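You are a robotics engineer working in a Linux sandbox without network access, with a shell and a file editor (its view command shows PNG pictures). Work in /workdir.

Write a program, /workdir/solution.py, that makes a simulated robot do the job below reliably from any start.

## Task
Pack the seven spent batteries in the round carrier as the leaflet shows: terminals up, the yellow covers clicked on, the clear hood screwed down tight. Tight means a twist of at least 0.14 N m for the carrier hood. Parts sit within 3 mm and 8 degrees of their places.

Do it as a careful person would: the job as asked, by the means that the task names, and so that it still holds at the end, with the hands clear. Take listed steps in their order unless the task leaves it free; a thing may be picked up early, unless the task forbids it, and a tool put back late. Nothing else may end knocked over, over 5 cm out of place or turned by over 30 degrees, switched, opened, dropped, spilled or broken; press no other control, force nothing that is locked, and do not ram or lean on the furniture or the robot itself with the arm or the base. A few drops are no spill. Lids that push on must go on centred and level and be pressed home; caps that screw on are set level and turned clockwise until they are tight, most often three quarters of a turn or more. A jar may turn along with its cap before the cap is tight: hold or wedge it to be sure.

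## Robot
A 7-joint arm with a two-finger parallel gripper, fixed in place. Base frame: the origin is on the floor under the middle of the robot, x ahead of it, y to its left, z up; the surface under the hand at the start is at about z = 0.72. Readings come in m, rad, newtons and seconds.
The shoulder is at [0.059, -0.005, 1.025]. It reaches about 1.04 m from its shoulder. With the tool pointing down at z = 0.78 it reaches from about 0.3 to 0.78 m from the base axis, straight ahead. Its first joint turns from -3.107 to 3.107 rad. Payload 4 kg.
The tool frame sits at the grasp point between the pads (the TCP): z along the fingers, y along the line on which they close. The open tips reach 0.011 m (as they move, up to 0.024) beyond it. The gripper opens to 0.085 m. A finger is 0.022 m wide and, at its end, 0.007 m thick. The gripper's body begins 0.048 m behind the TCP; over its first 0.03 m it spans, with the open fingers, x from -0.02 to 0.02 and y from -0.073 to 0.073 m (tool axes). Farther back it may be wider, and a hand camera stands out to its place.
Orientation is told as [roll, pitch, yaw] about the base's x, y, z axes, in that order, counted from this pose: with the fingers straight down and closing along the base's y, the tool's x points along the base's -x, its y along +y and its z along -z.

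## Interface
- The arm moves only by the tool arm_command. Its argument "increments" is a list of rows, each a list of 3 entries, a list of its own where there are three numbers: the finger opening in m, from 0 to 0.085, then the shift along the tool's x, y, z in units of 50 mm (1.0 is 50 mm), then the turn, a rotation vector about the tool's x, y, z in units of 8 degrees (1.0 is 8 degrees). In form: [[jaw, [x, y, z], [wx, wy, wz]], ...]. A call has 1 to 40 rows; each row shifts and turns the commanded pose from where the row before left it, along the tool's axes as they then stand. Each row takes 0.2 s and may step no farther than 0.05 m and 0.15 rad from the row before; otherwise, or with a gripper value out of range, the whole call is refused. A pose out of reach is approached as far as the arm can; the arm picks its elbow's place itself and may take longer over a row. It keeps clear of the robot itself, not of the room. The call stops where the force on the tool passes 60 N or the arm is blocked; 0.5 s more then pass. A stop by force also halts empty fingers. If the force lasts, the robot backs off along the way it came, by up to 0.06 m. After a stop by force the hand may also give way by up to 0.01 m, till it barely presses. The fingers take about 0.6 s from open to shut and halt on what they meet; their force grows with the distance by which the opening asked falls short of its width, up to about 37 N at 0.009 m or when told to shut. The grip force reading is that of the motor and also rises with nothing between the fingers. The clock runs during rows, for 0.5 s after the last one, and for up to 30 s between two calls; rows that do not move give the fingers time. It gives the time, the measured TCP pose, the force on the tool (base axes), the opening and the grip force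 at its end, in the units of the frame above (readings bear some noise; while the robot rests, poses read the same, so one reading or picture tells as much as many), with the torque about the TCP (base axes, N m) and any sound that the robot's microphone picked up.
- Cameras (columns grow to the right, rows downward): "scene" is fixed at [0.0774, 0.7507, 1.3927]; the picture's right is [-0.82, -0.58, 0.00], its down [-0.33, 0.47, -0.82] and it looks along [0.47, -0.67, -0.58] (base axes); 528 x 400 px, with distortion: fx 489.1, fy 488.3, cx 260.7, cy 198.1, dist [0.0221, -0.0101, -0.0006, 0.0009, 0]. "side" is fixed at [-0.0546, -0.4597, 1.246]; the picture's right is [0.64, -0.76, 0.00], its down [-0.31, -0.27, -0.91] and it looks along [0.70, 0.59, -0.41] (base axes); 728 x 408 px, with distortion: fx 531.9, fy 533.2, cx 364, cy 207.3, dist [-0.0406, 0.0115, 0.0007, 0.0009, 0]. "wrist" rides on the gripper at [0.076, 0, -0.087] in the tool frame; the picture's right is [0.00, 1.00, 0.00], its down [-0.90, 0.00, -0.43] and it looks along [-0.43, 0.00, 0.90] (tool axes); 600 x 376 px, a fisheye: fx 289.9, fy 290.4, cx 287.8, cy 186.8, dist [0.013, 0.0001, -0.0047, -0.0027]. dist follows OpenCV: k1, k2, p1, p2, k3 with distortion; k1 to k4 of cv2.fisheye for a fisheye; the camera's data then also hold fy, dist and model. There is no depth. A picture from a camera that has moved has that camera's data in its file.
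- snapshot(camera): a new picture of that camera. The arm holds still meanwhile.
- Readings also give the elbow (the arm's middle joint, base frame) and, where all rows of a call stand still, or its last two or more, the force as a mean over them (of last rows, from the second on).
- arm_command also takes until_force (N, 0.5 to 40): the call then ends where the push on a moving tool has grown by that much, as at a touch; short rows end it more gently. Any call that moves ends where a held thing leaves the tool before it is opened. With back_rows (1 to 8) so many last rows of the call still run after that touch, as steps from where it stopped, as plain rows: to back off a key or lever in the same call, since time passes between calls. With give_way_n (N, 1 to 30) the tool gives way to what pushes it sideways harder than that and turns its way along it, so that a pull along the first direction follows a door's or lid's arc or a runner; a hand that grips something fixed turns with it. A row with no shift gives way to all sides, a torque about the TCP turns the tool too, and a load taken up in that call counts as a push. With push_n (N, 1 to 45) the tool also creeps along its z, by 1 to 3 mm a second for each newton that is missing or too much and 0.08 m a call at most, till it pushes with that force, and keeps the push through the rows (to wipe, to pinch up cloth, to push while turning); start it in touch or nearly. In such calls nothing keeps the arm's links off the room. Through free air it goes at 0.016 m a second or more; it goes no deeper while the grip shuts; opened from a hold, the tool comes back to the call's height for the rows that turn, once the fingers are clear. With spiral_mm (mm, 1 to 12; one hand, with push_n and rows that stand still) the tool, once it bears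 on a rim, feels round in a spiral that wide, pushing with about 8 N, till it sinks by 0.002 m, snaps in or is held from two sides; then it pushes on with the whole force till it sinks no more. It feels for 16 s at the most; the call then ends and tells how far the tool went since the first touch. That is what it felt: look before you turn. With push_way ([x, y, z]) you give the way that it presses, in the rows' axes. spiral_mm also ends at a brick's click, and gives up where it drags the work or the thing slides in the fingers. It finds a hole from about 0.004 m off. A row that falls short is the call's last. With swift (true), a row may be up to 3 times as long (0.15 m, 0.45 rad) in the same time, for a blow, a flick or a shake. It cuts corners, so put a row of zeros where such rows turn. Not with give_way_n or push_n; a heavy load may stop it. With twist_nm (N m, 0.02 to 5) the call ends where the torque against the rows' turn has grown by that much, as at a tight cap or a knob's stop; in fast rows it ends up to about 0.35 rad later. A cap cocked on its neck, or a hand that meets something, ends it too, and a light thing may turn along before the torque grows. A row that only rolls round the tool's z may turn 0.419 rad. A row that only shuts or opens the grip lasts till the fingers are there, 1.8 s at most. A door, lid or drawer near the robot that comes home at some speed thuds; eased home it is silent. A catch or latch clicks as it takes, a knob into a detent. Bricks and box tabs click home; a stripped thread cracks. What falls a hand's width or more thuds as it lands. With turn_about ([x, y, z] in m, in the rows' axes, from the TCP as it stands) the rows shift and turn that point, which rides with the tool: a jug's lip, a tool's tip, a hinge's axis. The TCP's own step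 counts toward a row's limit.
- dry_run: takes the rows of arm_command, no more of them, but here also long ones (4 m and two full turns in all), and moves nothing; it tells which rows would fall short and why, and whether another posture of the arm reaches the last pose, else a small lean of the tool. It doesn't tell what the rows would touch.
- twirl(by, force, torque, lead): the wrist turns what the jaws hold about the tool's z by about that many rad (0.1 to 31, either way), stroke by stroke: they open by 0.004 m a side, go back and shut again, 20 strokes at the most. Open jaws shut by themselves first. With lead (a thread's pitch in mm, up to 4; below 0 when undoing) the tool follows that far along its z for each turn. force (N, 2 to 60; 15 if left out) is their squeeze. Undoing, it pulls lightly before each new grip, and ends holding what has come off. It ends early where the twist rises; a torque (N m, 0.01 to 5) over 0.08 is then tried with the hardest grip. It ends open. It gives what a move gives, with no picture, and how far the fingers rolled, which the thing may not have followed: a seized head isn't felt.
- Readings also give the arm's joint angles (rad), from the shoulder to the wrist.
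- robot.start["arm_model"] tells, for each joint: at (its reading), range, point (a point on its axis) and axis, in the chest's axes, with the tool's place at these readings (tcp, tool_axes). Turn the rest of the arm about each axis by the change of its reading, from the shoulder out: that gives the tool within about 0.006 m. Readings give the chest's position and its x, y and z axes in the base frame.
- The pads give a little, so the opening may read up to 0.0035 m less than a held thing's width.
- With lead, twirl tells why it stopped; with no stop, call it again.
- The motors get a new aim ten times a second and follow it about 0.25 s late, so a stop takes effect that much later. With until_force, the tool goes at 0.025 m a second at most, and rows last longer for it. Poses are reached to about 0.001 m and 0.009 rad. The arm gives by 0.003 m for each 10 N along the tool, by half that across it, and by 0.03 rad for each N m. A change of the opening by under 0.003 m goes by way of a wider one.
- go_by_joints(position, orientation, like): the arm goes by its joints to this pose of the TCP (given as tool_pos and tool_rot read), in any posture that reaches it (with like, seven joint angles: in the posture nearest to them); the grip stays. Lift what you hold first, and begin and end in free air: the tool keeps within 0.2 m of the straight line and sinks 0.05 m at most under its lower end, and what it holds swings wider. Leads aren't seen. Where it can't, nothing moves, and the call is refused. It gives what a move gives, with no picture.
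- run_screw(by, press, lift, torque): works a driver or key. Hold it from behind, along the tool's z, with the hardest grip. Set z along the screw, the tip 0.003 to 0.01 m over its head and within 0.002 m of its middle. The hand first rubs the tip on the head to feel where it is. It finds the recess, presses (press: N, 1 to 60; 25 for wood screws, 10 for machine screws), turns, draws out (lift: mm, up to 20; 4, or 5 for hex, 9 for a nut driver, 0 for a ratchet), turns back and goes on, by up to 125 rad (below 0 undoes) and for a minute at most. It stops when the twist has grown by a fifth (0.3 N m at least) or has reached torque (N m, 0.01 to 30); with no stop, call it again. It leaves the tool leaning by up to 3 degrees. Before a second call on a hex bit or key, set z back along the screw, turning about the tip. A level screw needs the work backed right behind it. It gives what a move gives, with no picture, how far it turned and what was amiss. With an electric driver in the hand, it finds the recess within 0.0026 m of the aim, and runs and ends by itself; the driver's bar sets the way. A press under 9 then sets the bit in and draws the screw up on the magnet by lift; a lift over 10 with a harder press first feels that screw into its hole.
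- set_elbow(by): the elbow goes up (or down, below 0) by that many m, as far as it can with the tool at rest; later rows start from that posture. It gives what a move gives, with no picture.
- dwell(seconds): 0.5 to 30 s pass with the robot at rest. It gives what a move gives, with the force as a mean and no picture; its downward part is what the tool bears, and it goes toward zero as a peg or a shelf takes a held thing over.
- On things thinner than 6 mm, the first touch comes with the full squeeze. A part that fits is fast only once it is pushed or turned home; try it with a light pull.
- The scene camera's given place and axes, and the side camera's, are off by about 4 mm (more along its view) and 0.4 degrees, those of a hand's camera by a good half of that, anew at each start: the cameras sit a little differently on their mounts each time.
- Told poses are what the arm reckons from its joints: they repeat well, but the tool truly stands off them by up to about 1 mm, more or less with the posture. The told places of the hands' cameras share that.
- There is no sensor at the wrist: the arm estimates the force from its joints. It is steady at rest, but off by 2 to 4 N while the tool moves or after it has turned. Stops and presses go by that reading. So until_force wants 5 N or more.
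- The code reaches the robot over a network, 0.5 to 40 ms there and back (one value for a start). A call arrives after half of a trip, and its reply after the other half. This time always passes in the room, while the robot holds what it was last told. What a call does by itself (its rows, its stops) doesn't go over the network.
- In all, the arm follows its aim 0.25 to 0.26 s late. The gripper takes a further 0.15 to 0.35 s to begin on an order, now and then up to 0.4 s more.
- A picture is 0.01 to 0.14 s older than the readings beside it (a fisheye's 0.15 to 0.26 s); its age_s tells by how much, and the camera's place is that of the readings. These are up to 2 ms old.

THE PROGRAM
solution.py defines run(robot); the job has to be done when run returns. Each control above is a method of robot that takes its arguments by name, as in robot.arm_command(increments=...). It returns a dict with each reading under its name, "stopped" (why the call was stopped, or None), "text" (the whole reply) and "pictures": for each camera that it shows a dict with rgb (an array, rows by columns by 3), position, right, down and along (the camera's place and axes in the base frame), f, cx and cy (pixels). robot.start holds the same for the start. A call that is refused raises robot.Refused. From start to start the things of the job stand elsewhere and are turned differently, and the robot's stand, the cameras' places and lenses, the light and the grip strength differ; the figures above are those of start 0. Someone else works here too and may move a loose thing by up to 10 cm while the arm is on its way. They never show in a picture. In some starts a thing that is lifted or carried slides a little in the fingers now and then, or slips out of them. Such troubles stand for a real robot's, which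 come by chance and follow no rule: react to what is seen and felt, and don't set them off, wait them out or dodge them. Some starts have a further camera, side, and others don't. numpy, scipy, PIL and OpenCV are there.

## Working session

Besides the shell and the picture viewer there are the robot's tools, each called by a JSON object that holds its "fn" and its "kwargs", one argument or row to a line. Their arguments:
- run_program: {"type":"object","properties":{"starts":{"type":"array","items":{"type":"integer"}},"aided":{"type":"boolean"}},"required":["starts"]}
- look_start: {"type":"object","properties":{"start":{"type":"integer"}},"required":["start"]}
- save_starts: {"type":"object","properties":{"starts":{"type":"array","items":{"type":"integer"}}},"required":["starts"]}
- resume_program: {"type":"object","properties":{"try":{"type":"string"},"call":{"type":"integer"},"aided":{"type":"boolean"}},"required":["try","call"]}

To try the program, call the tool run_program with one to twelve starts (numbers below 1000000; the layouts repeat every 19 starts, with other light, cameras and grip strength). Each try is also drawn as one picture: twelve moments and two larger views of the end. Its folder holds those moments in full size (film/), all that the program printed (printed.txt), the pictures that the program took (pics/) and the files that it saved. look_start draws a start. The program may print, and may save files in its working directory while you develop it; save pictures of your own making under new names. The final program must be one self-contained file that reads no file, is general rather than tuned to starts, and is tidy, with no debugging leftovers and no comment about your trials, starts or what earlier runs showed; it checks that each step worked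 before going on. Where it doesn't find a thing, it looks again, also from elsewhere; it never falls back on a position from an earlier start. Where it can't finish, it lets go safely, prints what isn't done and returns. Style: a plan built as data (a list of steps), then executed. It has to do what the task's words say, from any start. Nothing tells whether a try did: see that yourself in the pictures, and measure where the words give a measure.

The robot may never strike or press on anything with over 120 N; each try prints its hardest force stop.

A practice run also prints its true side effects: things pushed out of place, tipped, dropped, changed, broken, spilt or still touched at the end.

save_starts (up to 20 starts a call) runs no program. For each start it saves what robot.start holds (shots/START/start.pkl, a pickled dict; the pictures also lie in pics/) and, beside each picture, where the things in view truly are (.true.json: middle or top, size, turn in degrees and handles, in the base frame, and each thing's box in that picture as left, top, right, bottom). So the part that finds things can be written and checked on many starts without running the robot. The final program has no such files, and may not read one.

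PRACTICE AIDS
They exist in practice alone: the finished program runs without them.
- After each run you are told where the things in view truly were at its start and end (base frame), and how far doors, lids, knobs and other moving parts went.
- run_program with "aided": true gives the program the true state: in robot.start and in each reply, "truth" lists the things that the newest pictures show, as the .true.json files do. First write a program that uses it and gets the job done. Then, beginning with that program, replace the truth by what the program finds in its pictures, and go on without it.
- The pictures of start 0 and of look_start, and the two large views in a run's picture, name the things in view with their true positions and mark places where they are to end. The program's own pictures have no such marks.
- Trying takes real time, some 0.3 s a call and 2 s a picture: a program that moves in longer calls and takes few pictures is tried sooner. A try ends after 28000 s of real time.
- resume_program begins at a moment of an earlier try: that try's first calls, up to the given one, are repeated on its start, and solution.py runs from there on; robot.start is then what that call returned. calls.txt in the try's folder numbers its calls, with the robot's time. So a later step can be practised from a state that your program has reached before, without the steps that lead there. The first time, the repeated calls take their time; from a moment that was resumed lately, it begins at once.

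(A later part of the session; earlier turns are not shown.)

```bash
cd /workdir/dev; cat m3_fit.py m4_find.py
```

```text
# ---------------------------------------------------------------- fitting shapes to pictures

# Edges carry a point, a step along them, the normals and colours of the faces to their left and
# right, and their weight as a crease. Spots are samples of faces: point, area vector and colour.
Shape = namedtuple("Shape", "points steps normals colours creases spots areas spot_colours")
RANDOM = np.random.default_rng(0)


def polygon(radius, corners=24, centre=(0, 0)):
    angles = 2 * np.pi * np.arange(corners) / corners
    return centre + radius * np.column_stack([np.cos(angles), np.sin(angles)])


def rectangle(half_x, half_y):
    return np.array([(1, -1), (1, 1), (-1, 1), (-1, -1)]) * [half_x, half_y]


def along(start, end, spacing):
    count = max(1, round(np.linalg.norm(end - start) / spacing))
    return [(start + (end - start) * (i + 0.5) / count, (end - start) / count) for i in range(count)]


def sides_of(outline, z):
    corners = np.column_stack([outline, np.full(len(outline), z)])
    return list(zip(corners, np.roll(corners, -1, 0)))


def marking(outline, z, left, right=NONE, normal=UP, spacing=0.005, weight=1.0):
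    """The edges of an outline that is drawn on a level face."""
    return [(point, step, (normal, normal), (left, right), weight)
            for start, end in sides_of(outline, z) for point, step in along(start, end, spacing)], []


def prism(outline, levels, colours, ends, spacing=0.005):
    """The edges and spots of an upright prism; colours are given by band, or by band and side."""
    count, edges, spots = len(outline), [], []
    colours = np.broadcast_to(np.reshape(colours, (len(levels) - 1, -1)), (len(levels) - 1, count))
    middle = outline.mean(0)
    for side, (start, end) in enumerate(sides_of(outline, 0.0)):
        normal = unit(np.cross(end - start, UP))
        before = unit(np.cross(start - np.append(outline[side - 1], 0), UP))
        faces = [(-UP, ends[0])] + [(normal, colour) for colour in colours[:, side]] + [(UP, ends[1])]
        for z, below, above in zip(levels, faces, faces[1:]):
            weight = 1.0 if below[1] != above[1] else 0.4 * (z in (levels[0], levels[-1]))
            edges += [(point + z * UP, step, (above[0], below[0]), (above[1], below[1]), weight)
                      for point, step in along(start, end, spacing) if weight]
        for band, (low, high) in enumerate(zip(levels, levels[1:])):
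            pair = colours[band, side - 1], colours[band, side]
            for rise, step in along(low * UP, high * UP, 1.5 * spacing):
                edges.append((start + rise, step, (before, normal), pair, 0.4 * (count <= 8)))
                spots += [(point + rise, np.cross(width, step), pair[1])
                          for point, width in along(start, end, 1.5 * spacing)]
        for point, width in along(start, end, 1.5 * spacing):
            spoke = point - np.append(middle, 0)
            for z, normal, colour in (levels[0], -UP, ends[0]), (levels[-1], UP, ends[1]):
                spots.append((point - 0.3 * spoke + z * UP, normal * np.cross(spoke, width)[2] / 2, colour))
    return edges, spots


def shape_of(*pieces):
    edges = [edge for piece in pieces for edge in piece[0]]
    spots = [spot for piece in pieces for spot in piece[1] if spot[2] != NONE]
    return Shape(*(np.array(column, np.float32) for rows in (edges, spots) for column in zip(*rows)))


def cell_shape(kind, colour):
    radius, _, half = np.array(SIZE[kind]) / 2
    shoulder = half - 0.002
    return shape_of(prism(polygon(radius), (-half, shoulder - 0.42 * half, shoulder), (colour, SILVER), (NONE, NONE)))


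def block_shape():
    x, y, half = np.array(SIZE["block"]) / 2
    shoulder = half - 0.003
    terminals = [marking(polygon(0.0036, 10, (side * 0.0064, 0)), half - 0.0005, SILVER, BLACK) for side in (1, -1)]
    return shape_of(prism(rectangle(x, y), (-half, shoulder - 0.009, shoulder),
                          [(BLACK,) * 4, (BLACK, SILVER) * 2], (BLACK, BLACK), 0.0035), *terminals)


def cover_shape():
    x, y, half = np.array(SIZE["cover"]) / 2
    return shape_of(prism(rectangle(x, y), (-half, half), YELLOW, (YELLOW, YELLOW), 0.0035))


def hood_shape():
    radius, half = SIZE["hood"][0] / 2, KNOB_HEIGHT / 2
    knob = polygon(KNOB_FLATS / 2 / np.cos(np.pi / 8), 8)
    wall = prism(polygon(radius, 36), (-HOOD_DROP, HOOD_WALL - HOOD_DROP), NONE, (NONE, NONE), 0.015)
    return shape_of(prism(knob, (-half, half), RED, (RED, RED), 0.0035), wall)


def rim_markings():
    pieces = []
    for index, kind in enumerate(SOCKETS):
        for wall, sense in (SOCKET_WALL, 1), (0, -1):
            half = np.array(SOCKET_INNER[kind]) + wall
            outline = (polygon(half[0], 18) if kind in ROUND else rectangle(*half))[::sense]
            outline = apply(socket_frame(index), np.column_stack([outline, np.zeros(len(outline))]))
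            pieces.append(marking(outline[:, :2], RIM_Z, RED, spacing=0.006))
    return pieces


SHAPES = {
    "large": cell_shape("large", BLUE),
    "medium": cell_shape("medium", GREEN),
    "block": block_shape(),
    "cover": cover_shape(),
    "hood": hood_shape(),
    "carrier": shape_of(*rim_markings(), prism(polygon(DISC_RADIUS, 60), (0, 0.008), BLACK, (NONE, BLACK), 0.01)),
    "board": shape_of(prism(rectangle(BOARD[0] / 2, BOARD[1] / 2), (-BOARD[2], 0), NONE, (NONE, WOOD), 0.012)),
}

# From coarse to fine: the blur, and the weights of contrast, colour change and face colour.
STAGES = ((0.003, (0.40, 0.30, 0.30)), (0.0012, (0.60, 0.20, 0.20)), (0.0, (0.80, 0.12, 0.08)))


def leftward(steps):
    return unit(steps[..., ::-1] * np.float32([1, -1]))


def evidence(view, mask, shape, frames, blur):
    """For each frame and each of three cues: its sum, the weight in view and the whole weight."""
    local = (inverse(view.frame) @ frames).astype(np.float32)
    eye = inverse(local)[:, :3, 3].astype(np.float32)
    pixel = np.linalg.norm(eye[0]) / view.focal[0]
    level = int(np.clip(np.round(np.log2(max(blur / pixel, 1))), 0, 2))

    facing = np.einsum("fk,esk->fes", eye, shape.normals) > (shape.points[:, None] * shape.normals).sum(-1)
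    weight = np.where(facing.all(-1), shape.creases, facing.any(-1))
    used = weight.any(0)
    facing, colours, points = facing[:, used], shape.colours[used], shape.points[used]
    pixels = view.lens(apply(local, points))
    steps = 10 * (view.lens(apply(local, points + 0.1 * shape.steps[used])) - pixels)
    weight = weight[:, used] * length(steps)
    reach = np.float32(2 ** level)
    sides = [pixels + sense * reach * leftward(steps) for sense in (1, -1)]
    ends = [pixels + sense * reach * unit(steps) for sense in (1, -1)]
    left, right, ahead, behind = (sample(view.maps(level)[0], place) for place in sides + ends)
    contrast = np.maximum(length(left - right) - 0.8 * length(ahead - behind), 0)
    if blur:
        contrast = (contrast / (0.05 * length(left + right) + 4)) ** 2
    else:
        contrast /= 0.1 * length(left + right) + 10
    change = coloured = 0
    for face in (0, 1):
        own = facing[..., face] & (colours[:, face] != NONE) & ~(facing.all(-1) & (colours[:, 0] == colours[:, 1]))
        inside, outside = (view.likeness(side, colours[:, face], level) for side in (sides[face], sides[1 - face]))
        change, coloured = change + own * (inside - outside), coloured + own
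    seen = sample(mask, pixels)

    sight = eye[:, None] - shape.spots
    area = np.maximum((sight * shape.areas).sum(-1), 0) / length(sight) ** 3
    spots = view.lens(apply(local, shape.spots))
    cues = ((contrast / (contrast + 1), weight, seen),
            (change / np.maximum(coloured, 1), weight * (coloured > 0), seen),
            (view.likeness(spots, shape.spot_colours, level), area * pixel, sample(mask, spots)))
    return np.array([[(value * share * shown).sum(-1), (share * shown).sum(-1), share.sum(-1)]
                     for value, share, shown in cues])


class Match:
    """Compares a shape with some views; each view comes with the mask of what it shows."""

    def __init__(self, kind, sights):
        self.kind, self.sights = kind, sights

    def sums(self, frames, stage):
        return sum(evidence(view, mask, SHAPES[self.kind], frames, STAGES[stage][0]) for view, mask in self.sights)

    def score(self, frames, stage):
        total, seen, whole = np.moveaxis(self.sums(frames, stage), 1, 0)
        return np.array(STAGES[stage][1]) @ (total / (0.95 * seen + 0.05 * whole + 1e-12))

    def quality(self, frame):
        return float(self.score(frame[None], 1)[0])

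    def shown(self, frame):
        """The share of the shape's outline that is in view."""
        _, seen, whole = self.sums(frame[None], 1)[0, :, 0]
        return float(seen / (whole + 1e-12))

    def refine(self, seed, spread, stages=(0, 0, 1, 1, 1, 2, 2, 2), settle=None, axes=np.eye(3), stiffness=0.0):
        """Search round the seed, with the given spread of shifts along and turns about the axes."""
        spread = np.array(spread)
        free = np.flatnonzero(spread)

        def frames_at(draws):
            moves = np.zeros((len(draws), 6))
            moves[:, free] = draws * spread[free]
            frames = pose(seed[:3, 3] + moves[:, :3] @ axes.T, turn(moves[:, 3:] @ axes.T) @ seed[:3, :3])
            return settle(frames) if settle else frames

        count = 16 * len(free)
        shares = np.log(count // 5 + 1) - np.log(np.arange(1, count // 5 + 1))
        shares /= shares.sum()
        mean, scatter = np.zeros(len(free)), np.eye(len(free))
        for stage in stages:
            draws = RANDOM.multivariate_normal(mean, scatter, count)
            draws[0] = mean
            scores = self.score(frames_at(draws), stage) - stiffness * np.log1p(draws ** 2).sum(1)
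            best = draws[np.argsort(-scores)[:len(shares)]]
            scatter = 0.2 * scatter + 0.8 * (shares * (best - mean).T) @ (best - mean)
            mean = shares @ best
        return frames_at(mean[None])[0]


def rim_edges(view, carrier, reach):
    """Where the picture shows the sockets' rims: model points, pixels and the normals there."""
    shape = SHAPES["carrier"]
    rims = shape.colours[:, 0] == RED
    points = shape.points[rims]
    pixels = view.project(apply(carrier, points))
    normals = leftward(view.project(apply(carrier, points + 0.1 * shape.steps[rims])) - pixels)
    offsets = np.arange(-reach - 0.75, reach + 0.8, 0.25)
    red = cv2.GaussianBlur(np.float32(view.rgb[..., 0]), (0, 0), 0.6)
    profile = sample(red, pixels[:, None] + offsets[:, None] * normals[:, None])
    slope = profile[:, 4:] - profile[:, :-4]
    peak = slope[:, 1:-1].argmax(1) + 1
    before, at, after = (slope[np.arange(len(peak)), peak + shift] for shift in (-1, 0, 1))
    found = offsets[peak + 2] + 0.125 * (before - after) / np.minimum(before - 2 * at + after, -1e-6)
    good = (at >= np.maximum(before, after)) & (at > 6) & (sample(view.clear, pixels) > 0)
    return points[good], (pixels + found[:, None] * normals)[good], normals[good]


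def calibrate(views, rough):
    """Fit the camera's mount and the carrier to views from all round; gives the carrier and the miss in pixels."""
    seen_at = [Match("carrier", [(view, view.clear)]).refine(rough, (0.004, 0.004, 0.002, 0, 0, 0.03)) for view in views]
    spreads = np.r_[[0.003] * 3, [0.005] * 3, 0.05, 0.05, 0.002, 0.2, [0.0004] * 3 * len(views)]
    fit, first = np.zeros(len(spreads)), pose(np.append(rough[:2, 3], BENCH_Z + BOARD[2]), rough[:3, :3])

    def unpack(scaled):
        values = scaled * spreads
        carrier = pose(first[:3, 3] + values[6:9], spin(2, heading(first) + values[9]))
        return pose(values[:3], turn(values[3:6])), carrier, shifted(carrier, values[10:].reshape(-1, 3))

    def misses(scaled, edges):
        mount, _, carriers = unpack(scaled)
        return np.concatenate([((view.lens(apply(inverse(view.told @ mount) @ frame, points)) - pixels) * normals).sum(1)
                               for view, frame, (points, pixels, normals) in zip(views, carriers, edges)] + [scaled])

    for reach in (2.0, 1.5):
        edges = [rim_edges(view, frame, reach) for view, frame in zip(views, seen_at)]
        fit = least_squares(misses, fit, args=(edges,), loss="soft_l1", f_scale=0.5, max_nfev=12).x
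        views[0].camera.mount, carrier, seen_at = unpack(fit)
    return carrier, float(np.median(np.abs(misses(fit, edges))))


def fit_hold(kind, hold, view):
    """How a part sits in the fingers: about as it was gripped, unless the view shows that it has slid."""
    match, seed, axes = Match(kind, [(view, view.clear)]), view.tool @ hold, view.tool[:3, :3]
    near = match.refine(seed, (0.001, 0.0006, 0.001, 0, 0.02, 0), (1, 1, 2, 2, 2, 2), axes=axes, stiffness=0.01)
    slid = [match.refine(seed, (0.004, 0.001, 0.005, 0, 0.15, 0), axes=axes, stiffness=0.003) for _ in range(3)]
    frames = np.array([near] + slid)
    return inverse(view.tool) @ frames[(match.score(frames, 2) + [0.03, 0, 0, 0]).argmax()]


# ---------------------------------------------------------------- finding things

# The colours by which parts are sought, round by round; in poor light one may pass for another.
SOUGHT_BY = ({"hood": RED, "cover": YELLOW, "medium": GREEN}, {"large": BLUE, "block": BLACK},
             {"large": BLACK, "medium": BLACK, "block": BLUE})
NEEDED = {"large": 2, "medium": 2, "block": 3, "cover": 3, "hood": 1}
SPARE = {"large": 4, "medium": 2, "block": 6, "cover": 1, "hood": 1}     # further places worth a try
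GOOD_MATCH = {"large": 0.41, "medium": 0.38, "block": 0.5, "cover": 0.5, "hood": 0.45, "carrier": 0.42}
UPRIGHT, OVERTURNED, ON_SIDE, ON_END = np.eye(3), FLIP, spin(0, np.pi / 2), spin(1, np.pi / 2)
WAYS_TO_REST = {
    "large": (UPRIGHT, ON_SIDE, OVERTURNED),
    "medium": (UPRIGHT, ON_SIDE, OVERTURNED),
    "block": (UPRIGHT, ON_SIDE, ON_END, OVERTURNED),
    "cover": (UPRIGHT, ON_SIDE, ON_END),
    "hood": (UPRIGHT,),
}


@dataclass(eq=False)
class Part:
    kind: str
    frame: np.ndarray
    quality: float = 0.0
    sights: list = field(default_factory=list)      # the views, with masks, that show it where it is
    place: tuple = None                             # (kind, socket), once it is packed

    @property
    def solids(self):
        return part_solids(self.kind, self.frame)


def peaks(image, least, count, spacing):
    """The cells of an image's highest peaks."""
    image, found = image.copy(), []
    while len(found) < count and image.max() > least:
        found.append(np.unravel_index(image.argmax(), image.shape))
        cv2.circle(image, (int(found[-1][1]), int(found[-1][0])), spacing, -1.0, -1)
    return found


def spot_carrier(view):
    """Find the ring of red sockets anywhere on the bench; gives the pose and how well it matches."""
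    step = 0.003
    plane = np.stack(np.broadcast_arrays(np.arange(-0.1, 1, step)[:, None], np.arange(-0.7, 0.7, step),
                                         BENCH_Z + BOARD[2] + 0.02), -1)
    pixels = view.project(plane)
    seen = np.float32(sample(view.clear, pixels))
    red = seen * view.likeness(pixels, np.array(RED), 0)
    radius = np.hypot(*np.mgrid[-40:41, -40:41]) * step

    def ring(inner, outer):
        kernel = np.float32((radius >= inner) & (radius < outer))
        return cv2.filter2D(red, -1, kernel) / (cv2.filter2D(seen, -1, kernel) + 0.2 * kernel.sum())

    match, found = Match("carrier", [(view, view.clear)]), []
    for cell in peaks(ring(0.038, 0.076) - ring(0, 0.03) - 2 * ring(0.085, 0.12), 0.02, 3, 20):
        seeds = pose(plane[cell] - 0.02 * UP, spin(2, np.radians(np.arange(0, 360, 5))))
        for index in np.argsort(-match.score(seeds, 0))[:6]:
            found.append(match.refine(seeds[index], (0.005, 0.005, 0.002, 0, 0, 0.05)))
    return max(((frame, match.quality(frame)) for frame in found), key=lambda pair: pair[1], default=(None, 0.0))


def spot_board(view, carrier):
    """Find the board under the carrier, and take a first colour balance from it."""
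    mask = view.without(carrier_solids(carrier))
    ring = view.project(apply(carrier, np.column_stack([polygon(DISC_RADIUS + 0.009, 120), np.zeros(120)])))
    view.camera.gain = WOOD_RGB / np.median(sample(view.rgb, ring)[sample(mask, ring) > 0], 0)
    match = Match("board", [(view, mask)])
    seeds = pose(carrier[:3, 3], spin(2, np.arctan2(carrier[1, 3], carrier[0, 3]) + np.radians(np.arange(-75, 76, 2.5))))
    return match.refine(seeds[match.score(seeds, 0).argmax()], (0.004, 0.004, 0, 0, 0, 0.03))


def hollowness(sights, cover):
    """Above zero if the face on the cover's +z side is shaded like its hollow side."""
    face = grid(np.linspace(-0.7, 0.7, 9), np.linspace(-0.7, 0.7, 7), [1]) * SIZE["cover"] / 2
    total = 0.0
    for view, mask in sights:
        pixels = view.project(apply(cover, face))
        facing = unit((view.told - cover)[:3, 3]) @ cover[:3, 2]
        if facing > 0.3 and sample(mask, pixels).all():
            dark, light = np.percentile(sample(view.maps(0)[0], pixels).sum(1), (10, 90))
            total += (0.7 - dark / light) * facing / view.distance(cover)
    return total


class Scene:
    """What is known of the bench: the board, the carrier and the parts."""

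    def __init__(self, carrier, board):
        self.carrier, self.board, self.parts = carrier, board, []

    def loose(self, *kinds):
        return [part for part in self.parts if part.place is None and part.kind in (kinds or NEEDED)]

    def packed(self, kind, socket=None):
        return next((part for part in self.parts if part.place == (kind, socket)), None)

    def seat(self, kind, socket=None):
        """The pose in which a part belongs."""
        if kind == "hood":
            return shifted(self.carrier, (FLOOR_Z + HOOD_DROP) * UP)
        if kind == "cover":
            rise = SIZE["block"][2] / 2 + COVER_TOP - SIZE["cover"][2] / 2
            return self.packed("block", socket).frame @ pose(rise * UP)
        return self.carrier @ socket_frame(socket) @ pose(SIZE[kind][2] / 2 * UP)

    def move_carrier(self, frame):
        for part in self.parts:
            if part.place:
                part.frame = frame @ inverse(self.carrier) @ part.frame
        self.carrier = frame

    def missing(self):
        counts = {kind: count - sum(part.kind == kind for part in self.parts) for kind, count in NEEDED.items()}
        return {kind: count for kind, count in counts.items() if count > 0}

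    def things(self, *but):
        return [solid for part in self.parts if part not in but for solid in part.solids]

    def obstacles(self, *but):
        return backdrop_solids(self.board) + carrier_solids(self.carrier)[1:] + self.things(*but)

    def floors(self):
        return ground_solids(self.board) + carrier_solids(self.carrier)[:1]

    def ground(self, points):
        """The height of the bench, the board or the carrier's disc under each point."""
        local = np.abs((points - self.board[:3, 3]) @ self.board[:3, :2])
        height = self.board[2, 3] - BOARD[2] * (local > np.array(BOARD[:2]) / 2 - 0.002).any(-1)
        on_disc = np.linalg.norm((points - self.carrier[:3, 3])[..., :2], axis=-1) < DISC_RADIUS - 0.002
        return np.where(on_disc, self.carrier[2, 3] + 0.008, height)

    def rested(self, kind, frames):
        """The poses, raised or lowered till the part stands on the ground."""
        points = apply(frames, SHAPES[kind].points)
        return shifted(frames, (self.ground(points) - points[..., 2]).max(-1)[..., None] * UP)

    def settle_board(self, carrier, views):
        """Take over the calibrated carrier, fit the board at its height and balance the colours by the wood."""
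        self.carrier = carrier
        sights = [(view, view.without(carrier_solids(carrier))) for view in views]
        seed = shifted(self.board, (carrier - self.board)[2, 3] * UP)
        self.board = Match("board", sights).refine(seed, (0.01, 0.01, 0, 0, 0, 0.02))
        points = apply(self.board, grid(np.linspace(-0.09, 0.09, 10), np.linspace(-0.29, 0.29, 30), [0]))
        wood = [sample(view.rgb, view.project(points))[sample(mask, view.project(points)) > 0] for view, mask in sights]
        views[0].camera.gain = WOOD_RGB / np.median(np.vstack(wood), 0)

    def carrier_match(self, views):
        covers = [part.solids[-1] for part in self.parts]
        return Match("carrier", [(view, view.without(covers)) for view in views])

    def track_carrier(self, view, least_shown):
        """Follow small moves of the carrier; False if it is not there, None if the view cannot tell."""
        match = self.carrier_match([view])
        if least_shown and (view.distance(self.carrier) > 0.33 or match.shown(self.carrier) < least_shown):
            return None
        frame = match.refine(self.carrier, (0.002, 0.002, 0.0007, 0, 0, 0.02), stiffness=0.002)
        if match.quality(frame) < GOOD_MATCH["carrier"]:
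            return False
        self.move_carrier(frame)
        return True

    def find_carrier(self, views):
        """Find the carrier afresh, and which way round it stands; False if the views do not show it."""
        rough, quality = max(map(spot_carrier, views), key=lambda pair: pair[1], default=(None, 0.0))
        if not quality:
            return False
        rough, found = shifted(rough, (self.carrier - rough)[2, 3] * UP), []
        for index in range(len(SOCKETS)):
            before = self.carrier
            self.move_carrier(turned(rough, 2 * np.pi * index / len(SOCKETS)))
            match = self.carrier_match(views)
            frame = match.refine(self.carrier, (0.004, 0.004, 0.002, 0, 0, 0.03), (0, 0, 1, 1, 1))
            found.append((match.quality(frame), frame))
            self.move_carrier(before)
        quality, frame = max(found, key=lambda pair: pair[0])
        if quality > GOOD_MATCH["carrier"]:
            self.move_carrier(frame)
        return quality > GOOD_MATCH["carrier"]

    def track_knob(self, hood, view):
        """Follow the hood on its thread; False if the view does not show it there."""
        match = Match("hood", [(view, view.clear)])
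        frame = match.refine(hood.frame, (0.0015, 0.0015, 0.001, 0, 0, 0.12), stiffness=0.002)
        if match.quality(frame) < GOOD_MATCH["hood"]:
            return False
        hood.frame = frame
        return True

    def take_seat(self, part, socket, view):
        """Count a part as packed if the view shows it in its seat."""
        seat = self.seat(part.kind, socket)
        if part.kind == "hood":
            seat = shifted(turned(seat, heading(part.frame) - heading(seat)), THREAD_TRAVEL * UP)
        match = self.match(part.kind, seat, [view], [part])
        if match is None:
            return False
        frame = match.refine(seat, (0.001, 0.001, 0.002, 0.02, 0.02, 0.02), stiffness=0.005)
        if match.quality(frame) < 0.8 * GOOD_MATCH[part.kind] or gap(frame, seat) > 0.004:
            return False
        part.frame, part.place = seat, (part.kind, socket)
        return True

    def match(self, kind, frame, views, but=(), most=4):
        """A match of the kind against the views that show the place best."""
        others = self.things(*but) + carrier_solids(self.carrier)[1:]
        sights = []
        for view in views:
            mask = view.without([solid for solid in others if view.distance(solid.frame) < view.distance(frame)])
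            sights.append((Match(kind, [(view, mask)]).shown(frame) ** 2 / view.distance(frame), view, mask))
        sights = sorted((sight for sight in sights if sight[0] > 0.4), key=lambda sight: -sight[0])[:most]
        return Match(kind, [sight[1:] for sight in sights]) if sights else None

    def locate(self, match, near):
        """Fit a part that stands, lies or leans near a pose."""
        kind, found = match.kind, []
        settle = partial(self.rested, kind)

        def search(seeds, spread, **options):
            seeds = settle(seeds)
            frame = match.refine(seeds[match.score(seeds, 0).argmax()], spread, settle=settle, **options)
            found.append((match.quality(frame) - 0.03 * (tilt(frame) > 1e-4) - 0.005 * bool(spread[3]), frame))
            found.sort(key=lambda pair: -pair[0])

        def search_resting(way, centre, reach):
            spins = kind not in CELLS or way is ON_SIDE
            options = grid(*[(-reach, 0, reach)] * 2, [0], np.radians(np.arange(0, 360, 20)) if spins else [0])
            search(pose(centre + options[:, :3], spin(2, options[:, 3]) @ way),
                   (0.5 * reach, 0.5 * reach, 0, 0, 0, 0.15 * spins))

        for way in WAYS_TO_REST[kind]:
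            search_resting(way, near[:3, 3], 0.008)
        for way in WAYS_TO_REST[kind][:2]:
            search_resting(way, found[0][1][:3, 3], 0.004)
        lean = 0.07 if kind == "hood" else 0.3
        for seed in found[0][1], near if tilt(near) else found[-1 if kind == "hood" else 2][1]:
            moves = RANDOM.normal(size=(150, 6)) * [0.002, 0.002, 0, lean, lean, 0.5 * lean]
            search(pose(seed[:3, 3] + moves[:, :3], turn(moves[:, 3:]) @ seed[:3, :3]),
                   (0.002, 0.002, 0, 0.5 * lean, 0.5 * lean, 0.12), stages=(0, 0, 1, 1, 1, 1, 2, 2, 2, 2))
        quality, frame = found[0]
        if kind == "cover":
            frame = min(frame, frame @ pose(rotation=FLIP), key=partial(hollowness, match.sights))
        return Part(kind, frame, quality, match.sights)

    def sharpen(self, part, view):
        """Fit a loose part anew with the help of a close view; False if the view does not show it there."""
        close = self.match(part.kind, part.frame, [view], [part])
        if close is None:
            return False
        found = self.locate(Match(part.kind, close.sights + part.sights[:3]), part.frame)
        frame = close.refine(found.frame, (0.001, 0.001, 0, 0, 0, 0.03), (1, 1, 2, 2, 2), stiffness=0.005)
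        if close.quality(frame) < 0.9 * GOOD_MATCH[part.kind]:
            return False
        part.frame, part.sights = frame, found.sights
        return True

    def gone(self, view):
        """The loose parts that the view ought to show, but does not."""
        parts = []
        for part in self.loose():
            match = view.distance(part.frame) < 0.36 and self.match(part.kind, part.frame, [view], [part])
            if match and match.shown(part.frame) > 0.8:
                frame = match.refine(part.frame, (0.002, 0.002, 0, 0, 0, 0.03), (0, 1, 1))
                if match.quality(frame) < 0.6 * GOOD_MATCH[part.kind]:
                    parts.append(part)
        return parts

    def candidates(self, kind, colour, views, count):
        """Places at which the views agree on the colour."""
        step = 0.004
        plane = apply(self.board, np.stack(np.broadcast_arrays(
            np.arange(BENCH_FRONT + 0.005, LEAFLET_BACK - 0.02, step)[:, None], np.arange(*WORK_AREA_Y, step), 0.0), -1))
        plane[..., 2] = self.ground(plane) + (HOOD_DROP if kind == "hood" else 0.010)
        covers = self.things() + [leaflet_solid(self.board)]
        covers += carrier_solids(self.carrier) if colour in (BLACK, BLUE, RED) else []
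        total, weight = 0.0, 4.0
        for view in views:
            pixels = view.project(plane)
            share = sample(view.without(covers), pixels) / ((plane - view.told[:3, 3]) ** 2).sum(-1)
            total, weight = total + share * view.likeness(pixels, np.array(colour), 1), weight + share
        support = cv2.GaussianBlur(total / weight, (0, 0), 1.5)
        sides = [np.minimum(np.roll(support, shift, (0, 1)), np.roll(support, np.negative(shift), (0, 1)))
                 for shift in ((10, 0), (7, 7), (0, 10), (-7, 7))]
        support -= np.max(sides, 0)
        return [pose(plane[cell]) for cell in peaks(support, 0.07, count, 6)]

    def find_parts(self, views):
        """Look in the views for the parts whose places are not known."""
        for colours in SOUGHT_BY:
            places = [(kind, self.rested(kind, near)) for kind, count in self.missing().items() if kind in colours
                      for near in self.candidates(kind, colours[kind], views, count + SPARE[kind])]
            matches = [(self.match(kind, near, views), near) for kind, near in places]
            found = [self.locate(match, near) for match, near in matches if match]
            for part in sorted(found, key=lambda part: GOOD_MATCH[part.kind] - part.quality):
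                apart = clearance(0.6 * SHAPES[part.kind].points, part.frame, self.things()) > 0
                match = self.match(part.kind, part.frame, views)
                if apart and match and part.kind in self.missing():
                    part.quality *= min(1.0, 0.65 + 0.15 * sum(
                        Match(part.kind, [sight]).shown(part.frame) for sight in match.sights))
                    if part.quality > GOOD_MATCH[part.kind]:
                        self.parts.append(part)
```

```bash
cd /workdir/dev; cat m5_arm.py m6_plan.py
```

```text
# ---------------------------------------------------------------- moving the arm

TOOL_ZERO = np.diag([-1.0, 1.0, -1.0])
CAMERA_AT, CAMERA_AIM = np.array([0.076, 0.0, -0.087]), np.radians(19)
ROW_SHIFT, ROW_TURN = 0.05, np.radians(8)
# Ways round things, the best first: how far to lift the hand, to draw it in, and to keep it clear.
DETOURS = sorted(grid((0, 0.015, 0.03, 0.05, 0.075, 0.1, 0.15, 0.22, 0.3), (0, 0.07, 0.14), (0.014, 0.005)),
                 key=lambda detour: detour @ [1, 0.4, -30])


def line(start, end, step=0.04, turn_step=0.13):
    """Evenly spaced poses from start, which is left out, to end."""
    swing = turn_vector(start[:3, :3].T @ end[:3, :3])
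    count = int(max(1, np.ceil(gap(start, end) / step), np.ceil(np.linalg.norm(swing) / turn_step)))
    shares = np.arange(1, count + 1)[:, None] / count
    return pose(start[:3, 3] + shares * (end - start)[:3, 3], start[:3, :3] @ turn(shares * swing))


def view_poses(target, options):
    """Tool poses that look at the target, for rows of camera heading, slant and distance."""
    camera_heading, slant, distance = options.T
    rotation = pointing_down(camera_heading, CAMERA_AIM - slant)
    seen_at = CAMERA_AT + distance[:, None] * [-np.sin(CAMERA_AIM), 0, np.cos(CAMERA_AIM)]
    return pose(target - (rotation @ seen_at[..., None])[..., 0], rotation)


class Arm:
    """The robot's controls in terms of poses."""

    def __init__(self, robot):
        self.robot, self.kinematics = robot, Kinematics(robot.start)
        self.jaw, self.camera = OPEN, Camera()
        self.read(robot.start)

    def read(self, reply):
        self.tool = pose(reply["tool_pos"], Rotation.from_euler("xyz", reply["tool_rot"]).as_matrix() @ TOOL_ZERO)
        self.joints, self.width = np.array(reply["joint angles"]), reply["grip_width"]
        self.force, self.torque = np.array(reply["wrist_force"]), np.array(reply["wrist_torque"])
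        self.stopped, self.text = reply.get("stopped") or "", reply.get("text", "")

    def follow(self, poses, rest=0, **guards):
        """Go through the poses, a row each, and then stand still for so many rows."""
        frames = np.array([self.tool, *poses])
        frames = np.concatenate([frames, np.repeat(frames[-1:], rest, 0)])
        rows = [[self.jaw, (step[:3, 3] / ROW_SHIFT).tolist(), (turn_vector(step[:3, :3]) / ROW_TURN).tolist()]
                for step in inverse(frames[:-1]) @ frames[1:]]
        for first in range(0, len(rows), 40):
            self.read(self.robot.arm_command(increments=rows[first:first + 40], **guards))
            if self.stopped:
                break

    def move(self, *goals, step=0.04, rest=0, **guards):
        legs = [line(start, end, step) for start, end in zip((self.tool,) + goals, goals)]
        self.follow(np.concatenate(legs), rest, **guards)

    def grip(self, opening, **guards):
        self.jaw = float(np.clip(opening, SHUT, OPEN))
        self.follow([], 1, **guards)

    def roll(self, angle, step, **guards):
        """Turn the tool about its own axis, clockwise from above if positive; tells how far it went."""
        start, count = self.tool, int(np.ceil(abs(angle) / step))
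        self.follow(turned(start, np.linspace(0, angle, count + 1)[1:]), **guards)
        return wrap(heading(inverse(start) @ self.tool) - angle / 2) + angle / 2

    def wait(self, seconds):
        self.read(self.robot.dwell(seconds=seconds))

    def swing(self, goal, posture):
        angles = Rotation.from_matrix(goal[:3, :3] @ TOOL_ZERO).as_euler("xyz")
        try:
            self.read(self.robot.go_by_joints(position=goal[:3, 3].tolist(), orientation=angles.tolist(),
                                              like=posture.tolist()))
        except self.robot.Refused as refusal:
            raise Trouble(f"the arm refused a move: {refusal}") from refusal

    def route(self, goal, solids, points):
        """The lowest clear way to the goal: two corners, and the posture to swing to between them."""
        kinematics = self.kinematics
        ends = np.array([self.tool, goal])
        leeway = clearance(points, ends, solids) - 0.0015
        for lift, pull, margin in DETOURS:
            corners = kinematics.drawn_in(ends, ends[:, 2, 3].min() + lift, pull)
            postures, costs = kinematics.best(corners, self.joints)
            if np.isinf(costs[1]):
                continue
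            start = kinematics.nearest(corners[0], self.joints) if gap(corners[0], self.tool) > 0.03 else self.joints
            straight = np.abs(postures[1] - start).max() < 1.1 and max(abs(start[6]), abs(postures[1, 6])) < 2.8
            if straight:
                middle = line(corners[0], corners[1], 0.012, 0.08)
            else:
                shares = np.linspace(0, 1, 8 + int(14 * np.abs(postures[1] - start).max()))[:, None]
                middle = kinematics.forward(start + shares * (postures[1] - start))
                middle = shifted(middle, (1 - shares) * (corners[0] - middle[0])[:3, 3])
            legs = [(middle, margin)] + [(line(end, corner, 0.012), min(least, margin))
                                         for end, corner, least in zip(ends, corners, leeway)]
            if all(clearance(points, leg, solids).min() >= least for leg, least in legs):
                return corners, None if straight else postures[1]
        raise Trouble("there is no clear way for the hand")

    def travel(self, goal, solids, points):
        """Go to the goal through free air and come to rest there."""
        (first, second), posture = self.route(goal, solids, points)
        if posture is None:
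            way = [corner for corner, end in ((first, self.tool), (second, goal)) if gap(corner, end) > 0.002]
            self.move(*way, goal, rest=2)
            return
        if gap(first, self.tool) > 0.002:
            self.move(first)
        if not self.stopped:
            self.swing(second, posture)
        if not self.stopped:
            self.move(goal, rest=2)

    def look(self):
        reply = self.robot.snapshot(camera="wrist")
        return View(reply["pictures"]["wrist"], self.tool, self.width, self.camera)


# ---------------------------------------------------------------- choosing grasps and places

GRIP = {"large": 0.0332, "medium": 0.0258, "block": 0.0175, "cover": 0.0222, "hood": KNOB_FLATS}
HOVER = {"large": 0.074, "medium": 0.074, "block": 0.074, "cover": 0.037, "hood": 0.104}    # over the seat
PINCH = {"large": 0.008, "medium": 0.010, "block": 0.008, "cover": 0.003, "hood": 0.003}    # over the middle
BITES = ((0.008, 0.0), (0.005, 0.3), (0.002, 0.9), (-0.001, 2.0))   # the tips' reach past the pinch; its cost
FINGER_GAPS = ((0.009, 0.0), (0.005, 0.8))                          # beside the part on the way in; its cost
RELEASE = 0.008                     # how much the fingers open to let go
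LEAD_IN = 0.035                     # the straight, guarded end of the way to a grasp
STEEPEST = np.radians(78)
SKEWS = np.radians([0, -15, 15, -30, 30, -45, 45])
REST_WAYS = spin(1, np.radians([0, 90, -90]))       # upright, or lying with the fingers at its sides

# hold is the part's pose in the tool frame; span is its width as the fingers come in; detours counts
# how often it must be put down and gripped anew before it can be packed.
Grasp = namedtuple("Grasp", "tool hold width span opening detours cost", defaults=[None] * 6 + [np.inf])


def squared(hold):
    """The turn about a held part's axis that puts the line on which the fingers close along y."""
    return pose(rotation=spin(2, np.arctan2(hold[1, 0], hold[1, 1])))


@lru_cache(None)
def ways_to_hold(kind):
    """Tool poses in a part's frame, and for each the width gripped, the detours and the cost."""
    count = {"large": 24, "medium": 24, "hood": 8}.get(kind, 4)
    headings = (np.arange(count) + 0.5 * (kind == "hood")) * 2 * np.pi / count
    bites = np.array(BITES[:3] if kind in ROUND else BITES)
    around, pitch, bite = grid(headings, np.radians(np.arange(-150, 151, 15)), range(len(bites))).T
    bite, cost = bites[bite.astype(int)].T
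    across = (np.abs(np.cos(around)) > 0.5) | (kind in ROUND)
    width, depth = np.where(across, GRIP[kind], SIZE[kind][0]), np.where(across, *SIZE[kind][:2])
    rotation = pointing_down(0, pitch)
    square = pose(PINCH[kind] * UP - rotation[..., 2] * (tip_reach(width) - bite)[:, None], rotation)

    def can_rest(way, height):
        tools = pose(rotation=way) @ square
        lowest = (tools[:, 2, :3] @ hand_points(GRIP[kind]).T).min(1) + tools[:, 2, 3]
        return (tools[:, 2, 2] < -np.cos(STEEPEST)) & (lowest + height > 0.0017)

    if kind == "hood":
        detours = np.where(can_rest(UPRIGHT, KNOB_HEIGHT / 2), 0, np.inf)
    else:
        detours = np.select([across & (np.abs(pitch) < 0.01), can_rest(UPRIGHT, SIZE[kind][2] / 2),
                             can_rest(REST_WAYS[1], depth / 2) | can_rest(REST_WAYS[2], depth / 2)], [0, 1, 2], np.inf)
    steepness = np.abs(pitch) if kind == "hood" else np.maximum(np.abs(pitch) - 0.8, 0) * (detours == 1)
    return pose(rotation=spin(2, around)) @ square, width, detours, cost + 3.5 * detours + 2 * steepness


def choose_grasp(scene, part, arm):
    """The best way to grip a loose part, if any. Fingers that come in askew turn the part as they close."""
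    holds, widths, detours, costs = ways_to_hold(part.kind)
    skews = SKEWS[:1] if part.kind in ROUND and tilt(part.frame) < 1 else SKEWS
    tools = pose(part.frame[:3, 3], spin(2, skews) @ part.frame[:3, :3])[:, None] @ holds
    skew, way = np.nonzero(np.isfinite(costs) & (tools[..., 2, 2] < -np.cos(STEEPEST)))
    tools = tools[skew, way]
    awkward = np.maximum(*(arm.kinematics.best(backed_off(tools, back), arm.joints)[1] for back in (0, LEAD_IN)))
    costs = (costs[way] + 0.5 * awkward + 0.5 * np.arccos(np.minimum(-tools[:, 2, 2], 1)) ** 2
             + (skew > 0) * (4 + 4 * np.abs(skews[skew])))
    floors, obstacles = scene.floors() + part.solids[:-1], scene.obstacles(part)
    best = Grasp()
    for index in np.argsort(costs):
        if costs[index] >= best.cost:
            break
        tool, width = tools[index], widths[way[index]]
        span = 2 * np.abs(apply(inverse(tool), part.solids[-1].outline)[:, 1]).max() if skew[index] else width
        under = clearance(hand_points(width), tool, floors)
        for finger_gap, extra in FINGER_GAPS if under > 0.0012 else ():
            opening = round(min(span + 2 * finger_gap, OPEN), 3)
            low = min(under, clearance(hand_points(opening), tool, floors))
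            side = clearance(hand_points(opening), backed_off(tool, (0, 0.015, LEAD_IN)), obstacles).min()
            total = costs[index] + extra + 250 * max(0.008 - side, 0) + 400 * max(0.003 - low, 0)
            if low > 0.0012 and side > 0.002 and total < best.cost:
                best = Grasp(tool, inverse(holds[way[index]]), width, span, opening, detours[way[index]], total)
    return best


def handiest(scene, part, grasp, arm, rests, costs, lift, room):
    """Of some poses for the held part, the best one in which the hand can let go of it, or None."""
    tools = rests @ inverse(grasp.hold)
    costs = costs + 0.5 * np.maximum(*(arm.kinematics.best(shifted(tools, rise * UP), arm.joints)[1]
                                       for rise in (0, lift)))
    costs[tools[:, 2, 2] > -np.cos(STEEPEST + 0.1)] = np.inf
    floors, obstacles = scene.floors(), scene.obstacles(part)
    best, least = None, np.inf
    for index in np.argsort(costs):
        if costs[index] >= least:
            break
        side = clearance(hand_points(grasp.width + RELEASE), tools[index], obstacles)
        total = costs[index] + 2 * max(1 - side / room, 0)
        if total < least and side > 0.001 and clearance(hand_points(grasp.width), tools[index], floors) > 0.0003:
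            best, least = rests[index], total
    return best


def choose_way_round(scene, part, grasp, arm, seat):
    """How the held part is best turned in its seat, as a pose in the seat's frame, or None."""
    angles = np.radians(np.arange(0, 360, 15 if part.kind in ROUND else 180))
    rests = turned(seat, angles) @ squared(grasp.hold)
    best = handiest(scene, part, grasp, arm, rests, 0.5 * np.sin(angles) ** 2, HOVER[part.kind], 0.007)
    return None if best is None else inverse(seat) @ best


def choose_rest(scene, part, grasp, arm):
    """A free place at which to put the held part down, upright if the hand allows, or None."""
    step = 0.02
    spots = grid(np.arange(BENCH_FRONT + 0.03, LEAFLET_BACK - 0.1, step), np.arange(-0.4, 0.41, step), [0])
    edge = (np.abs(spots[:, :2]) - np.array(BOARD[:2]) / 2).max(1)
    spots = apply(scene.board, spots)
    radius = max(SIZE[part.kind]) / 2
    room = clearance(np.array([(0, 0, 0.01), (0, 0, 0.06)]), pose(spots), scene.obstacles(part), 0.15) - radius
    reach = length((spots - arm.kinematics.shoulder)[:, :2])
    costs = (length(spots - part.frame[:3, 3]) * 3 + 0.8 * (edge > 0) + 40 * np.maximum(0.05 - room, 0)
             + 15 * np.maximum(np.abs(reach - 0.5) - 0.12, 0))
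    usable = np.flatnonzero((np.abs(edge) > min(radius, 0.05) + 0.005) & (room > 0.015))
    usable = usable[np.argsort(costs[usable])[:40]]
    spot, around, way = grid(usable, np.radians(np.arange(0, 360, 30)), range(len(REST_WAYS))).T
    spot, way = spot.astype(int), way.astype(int)
    rests = scene.rested(part.kind, pose(spots[spot], spin(2, around) @ REST_WAYS[way]) @ squared(grasp.hold))
    outwards = (rests[:, :3, 2] * unit(spots[spot] - arm.kinematics.shoulder)).sum(1)
    return handiest(scene, part, grasp, arm, rests, costs[spot] + (way > 0) * (6 + 2 * outwards), LEAD_IN, 0.025)
```

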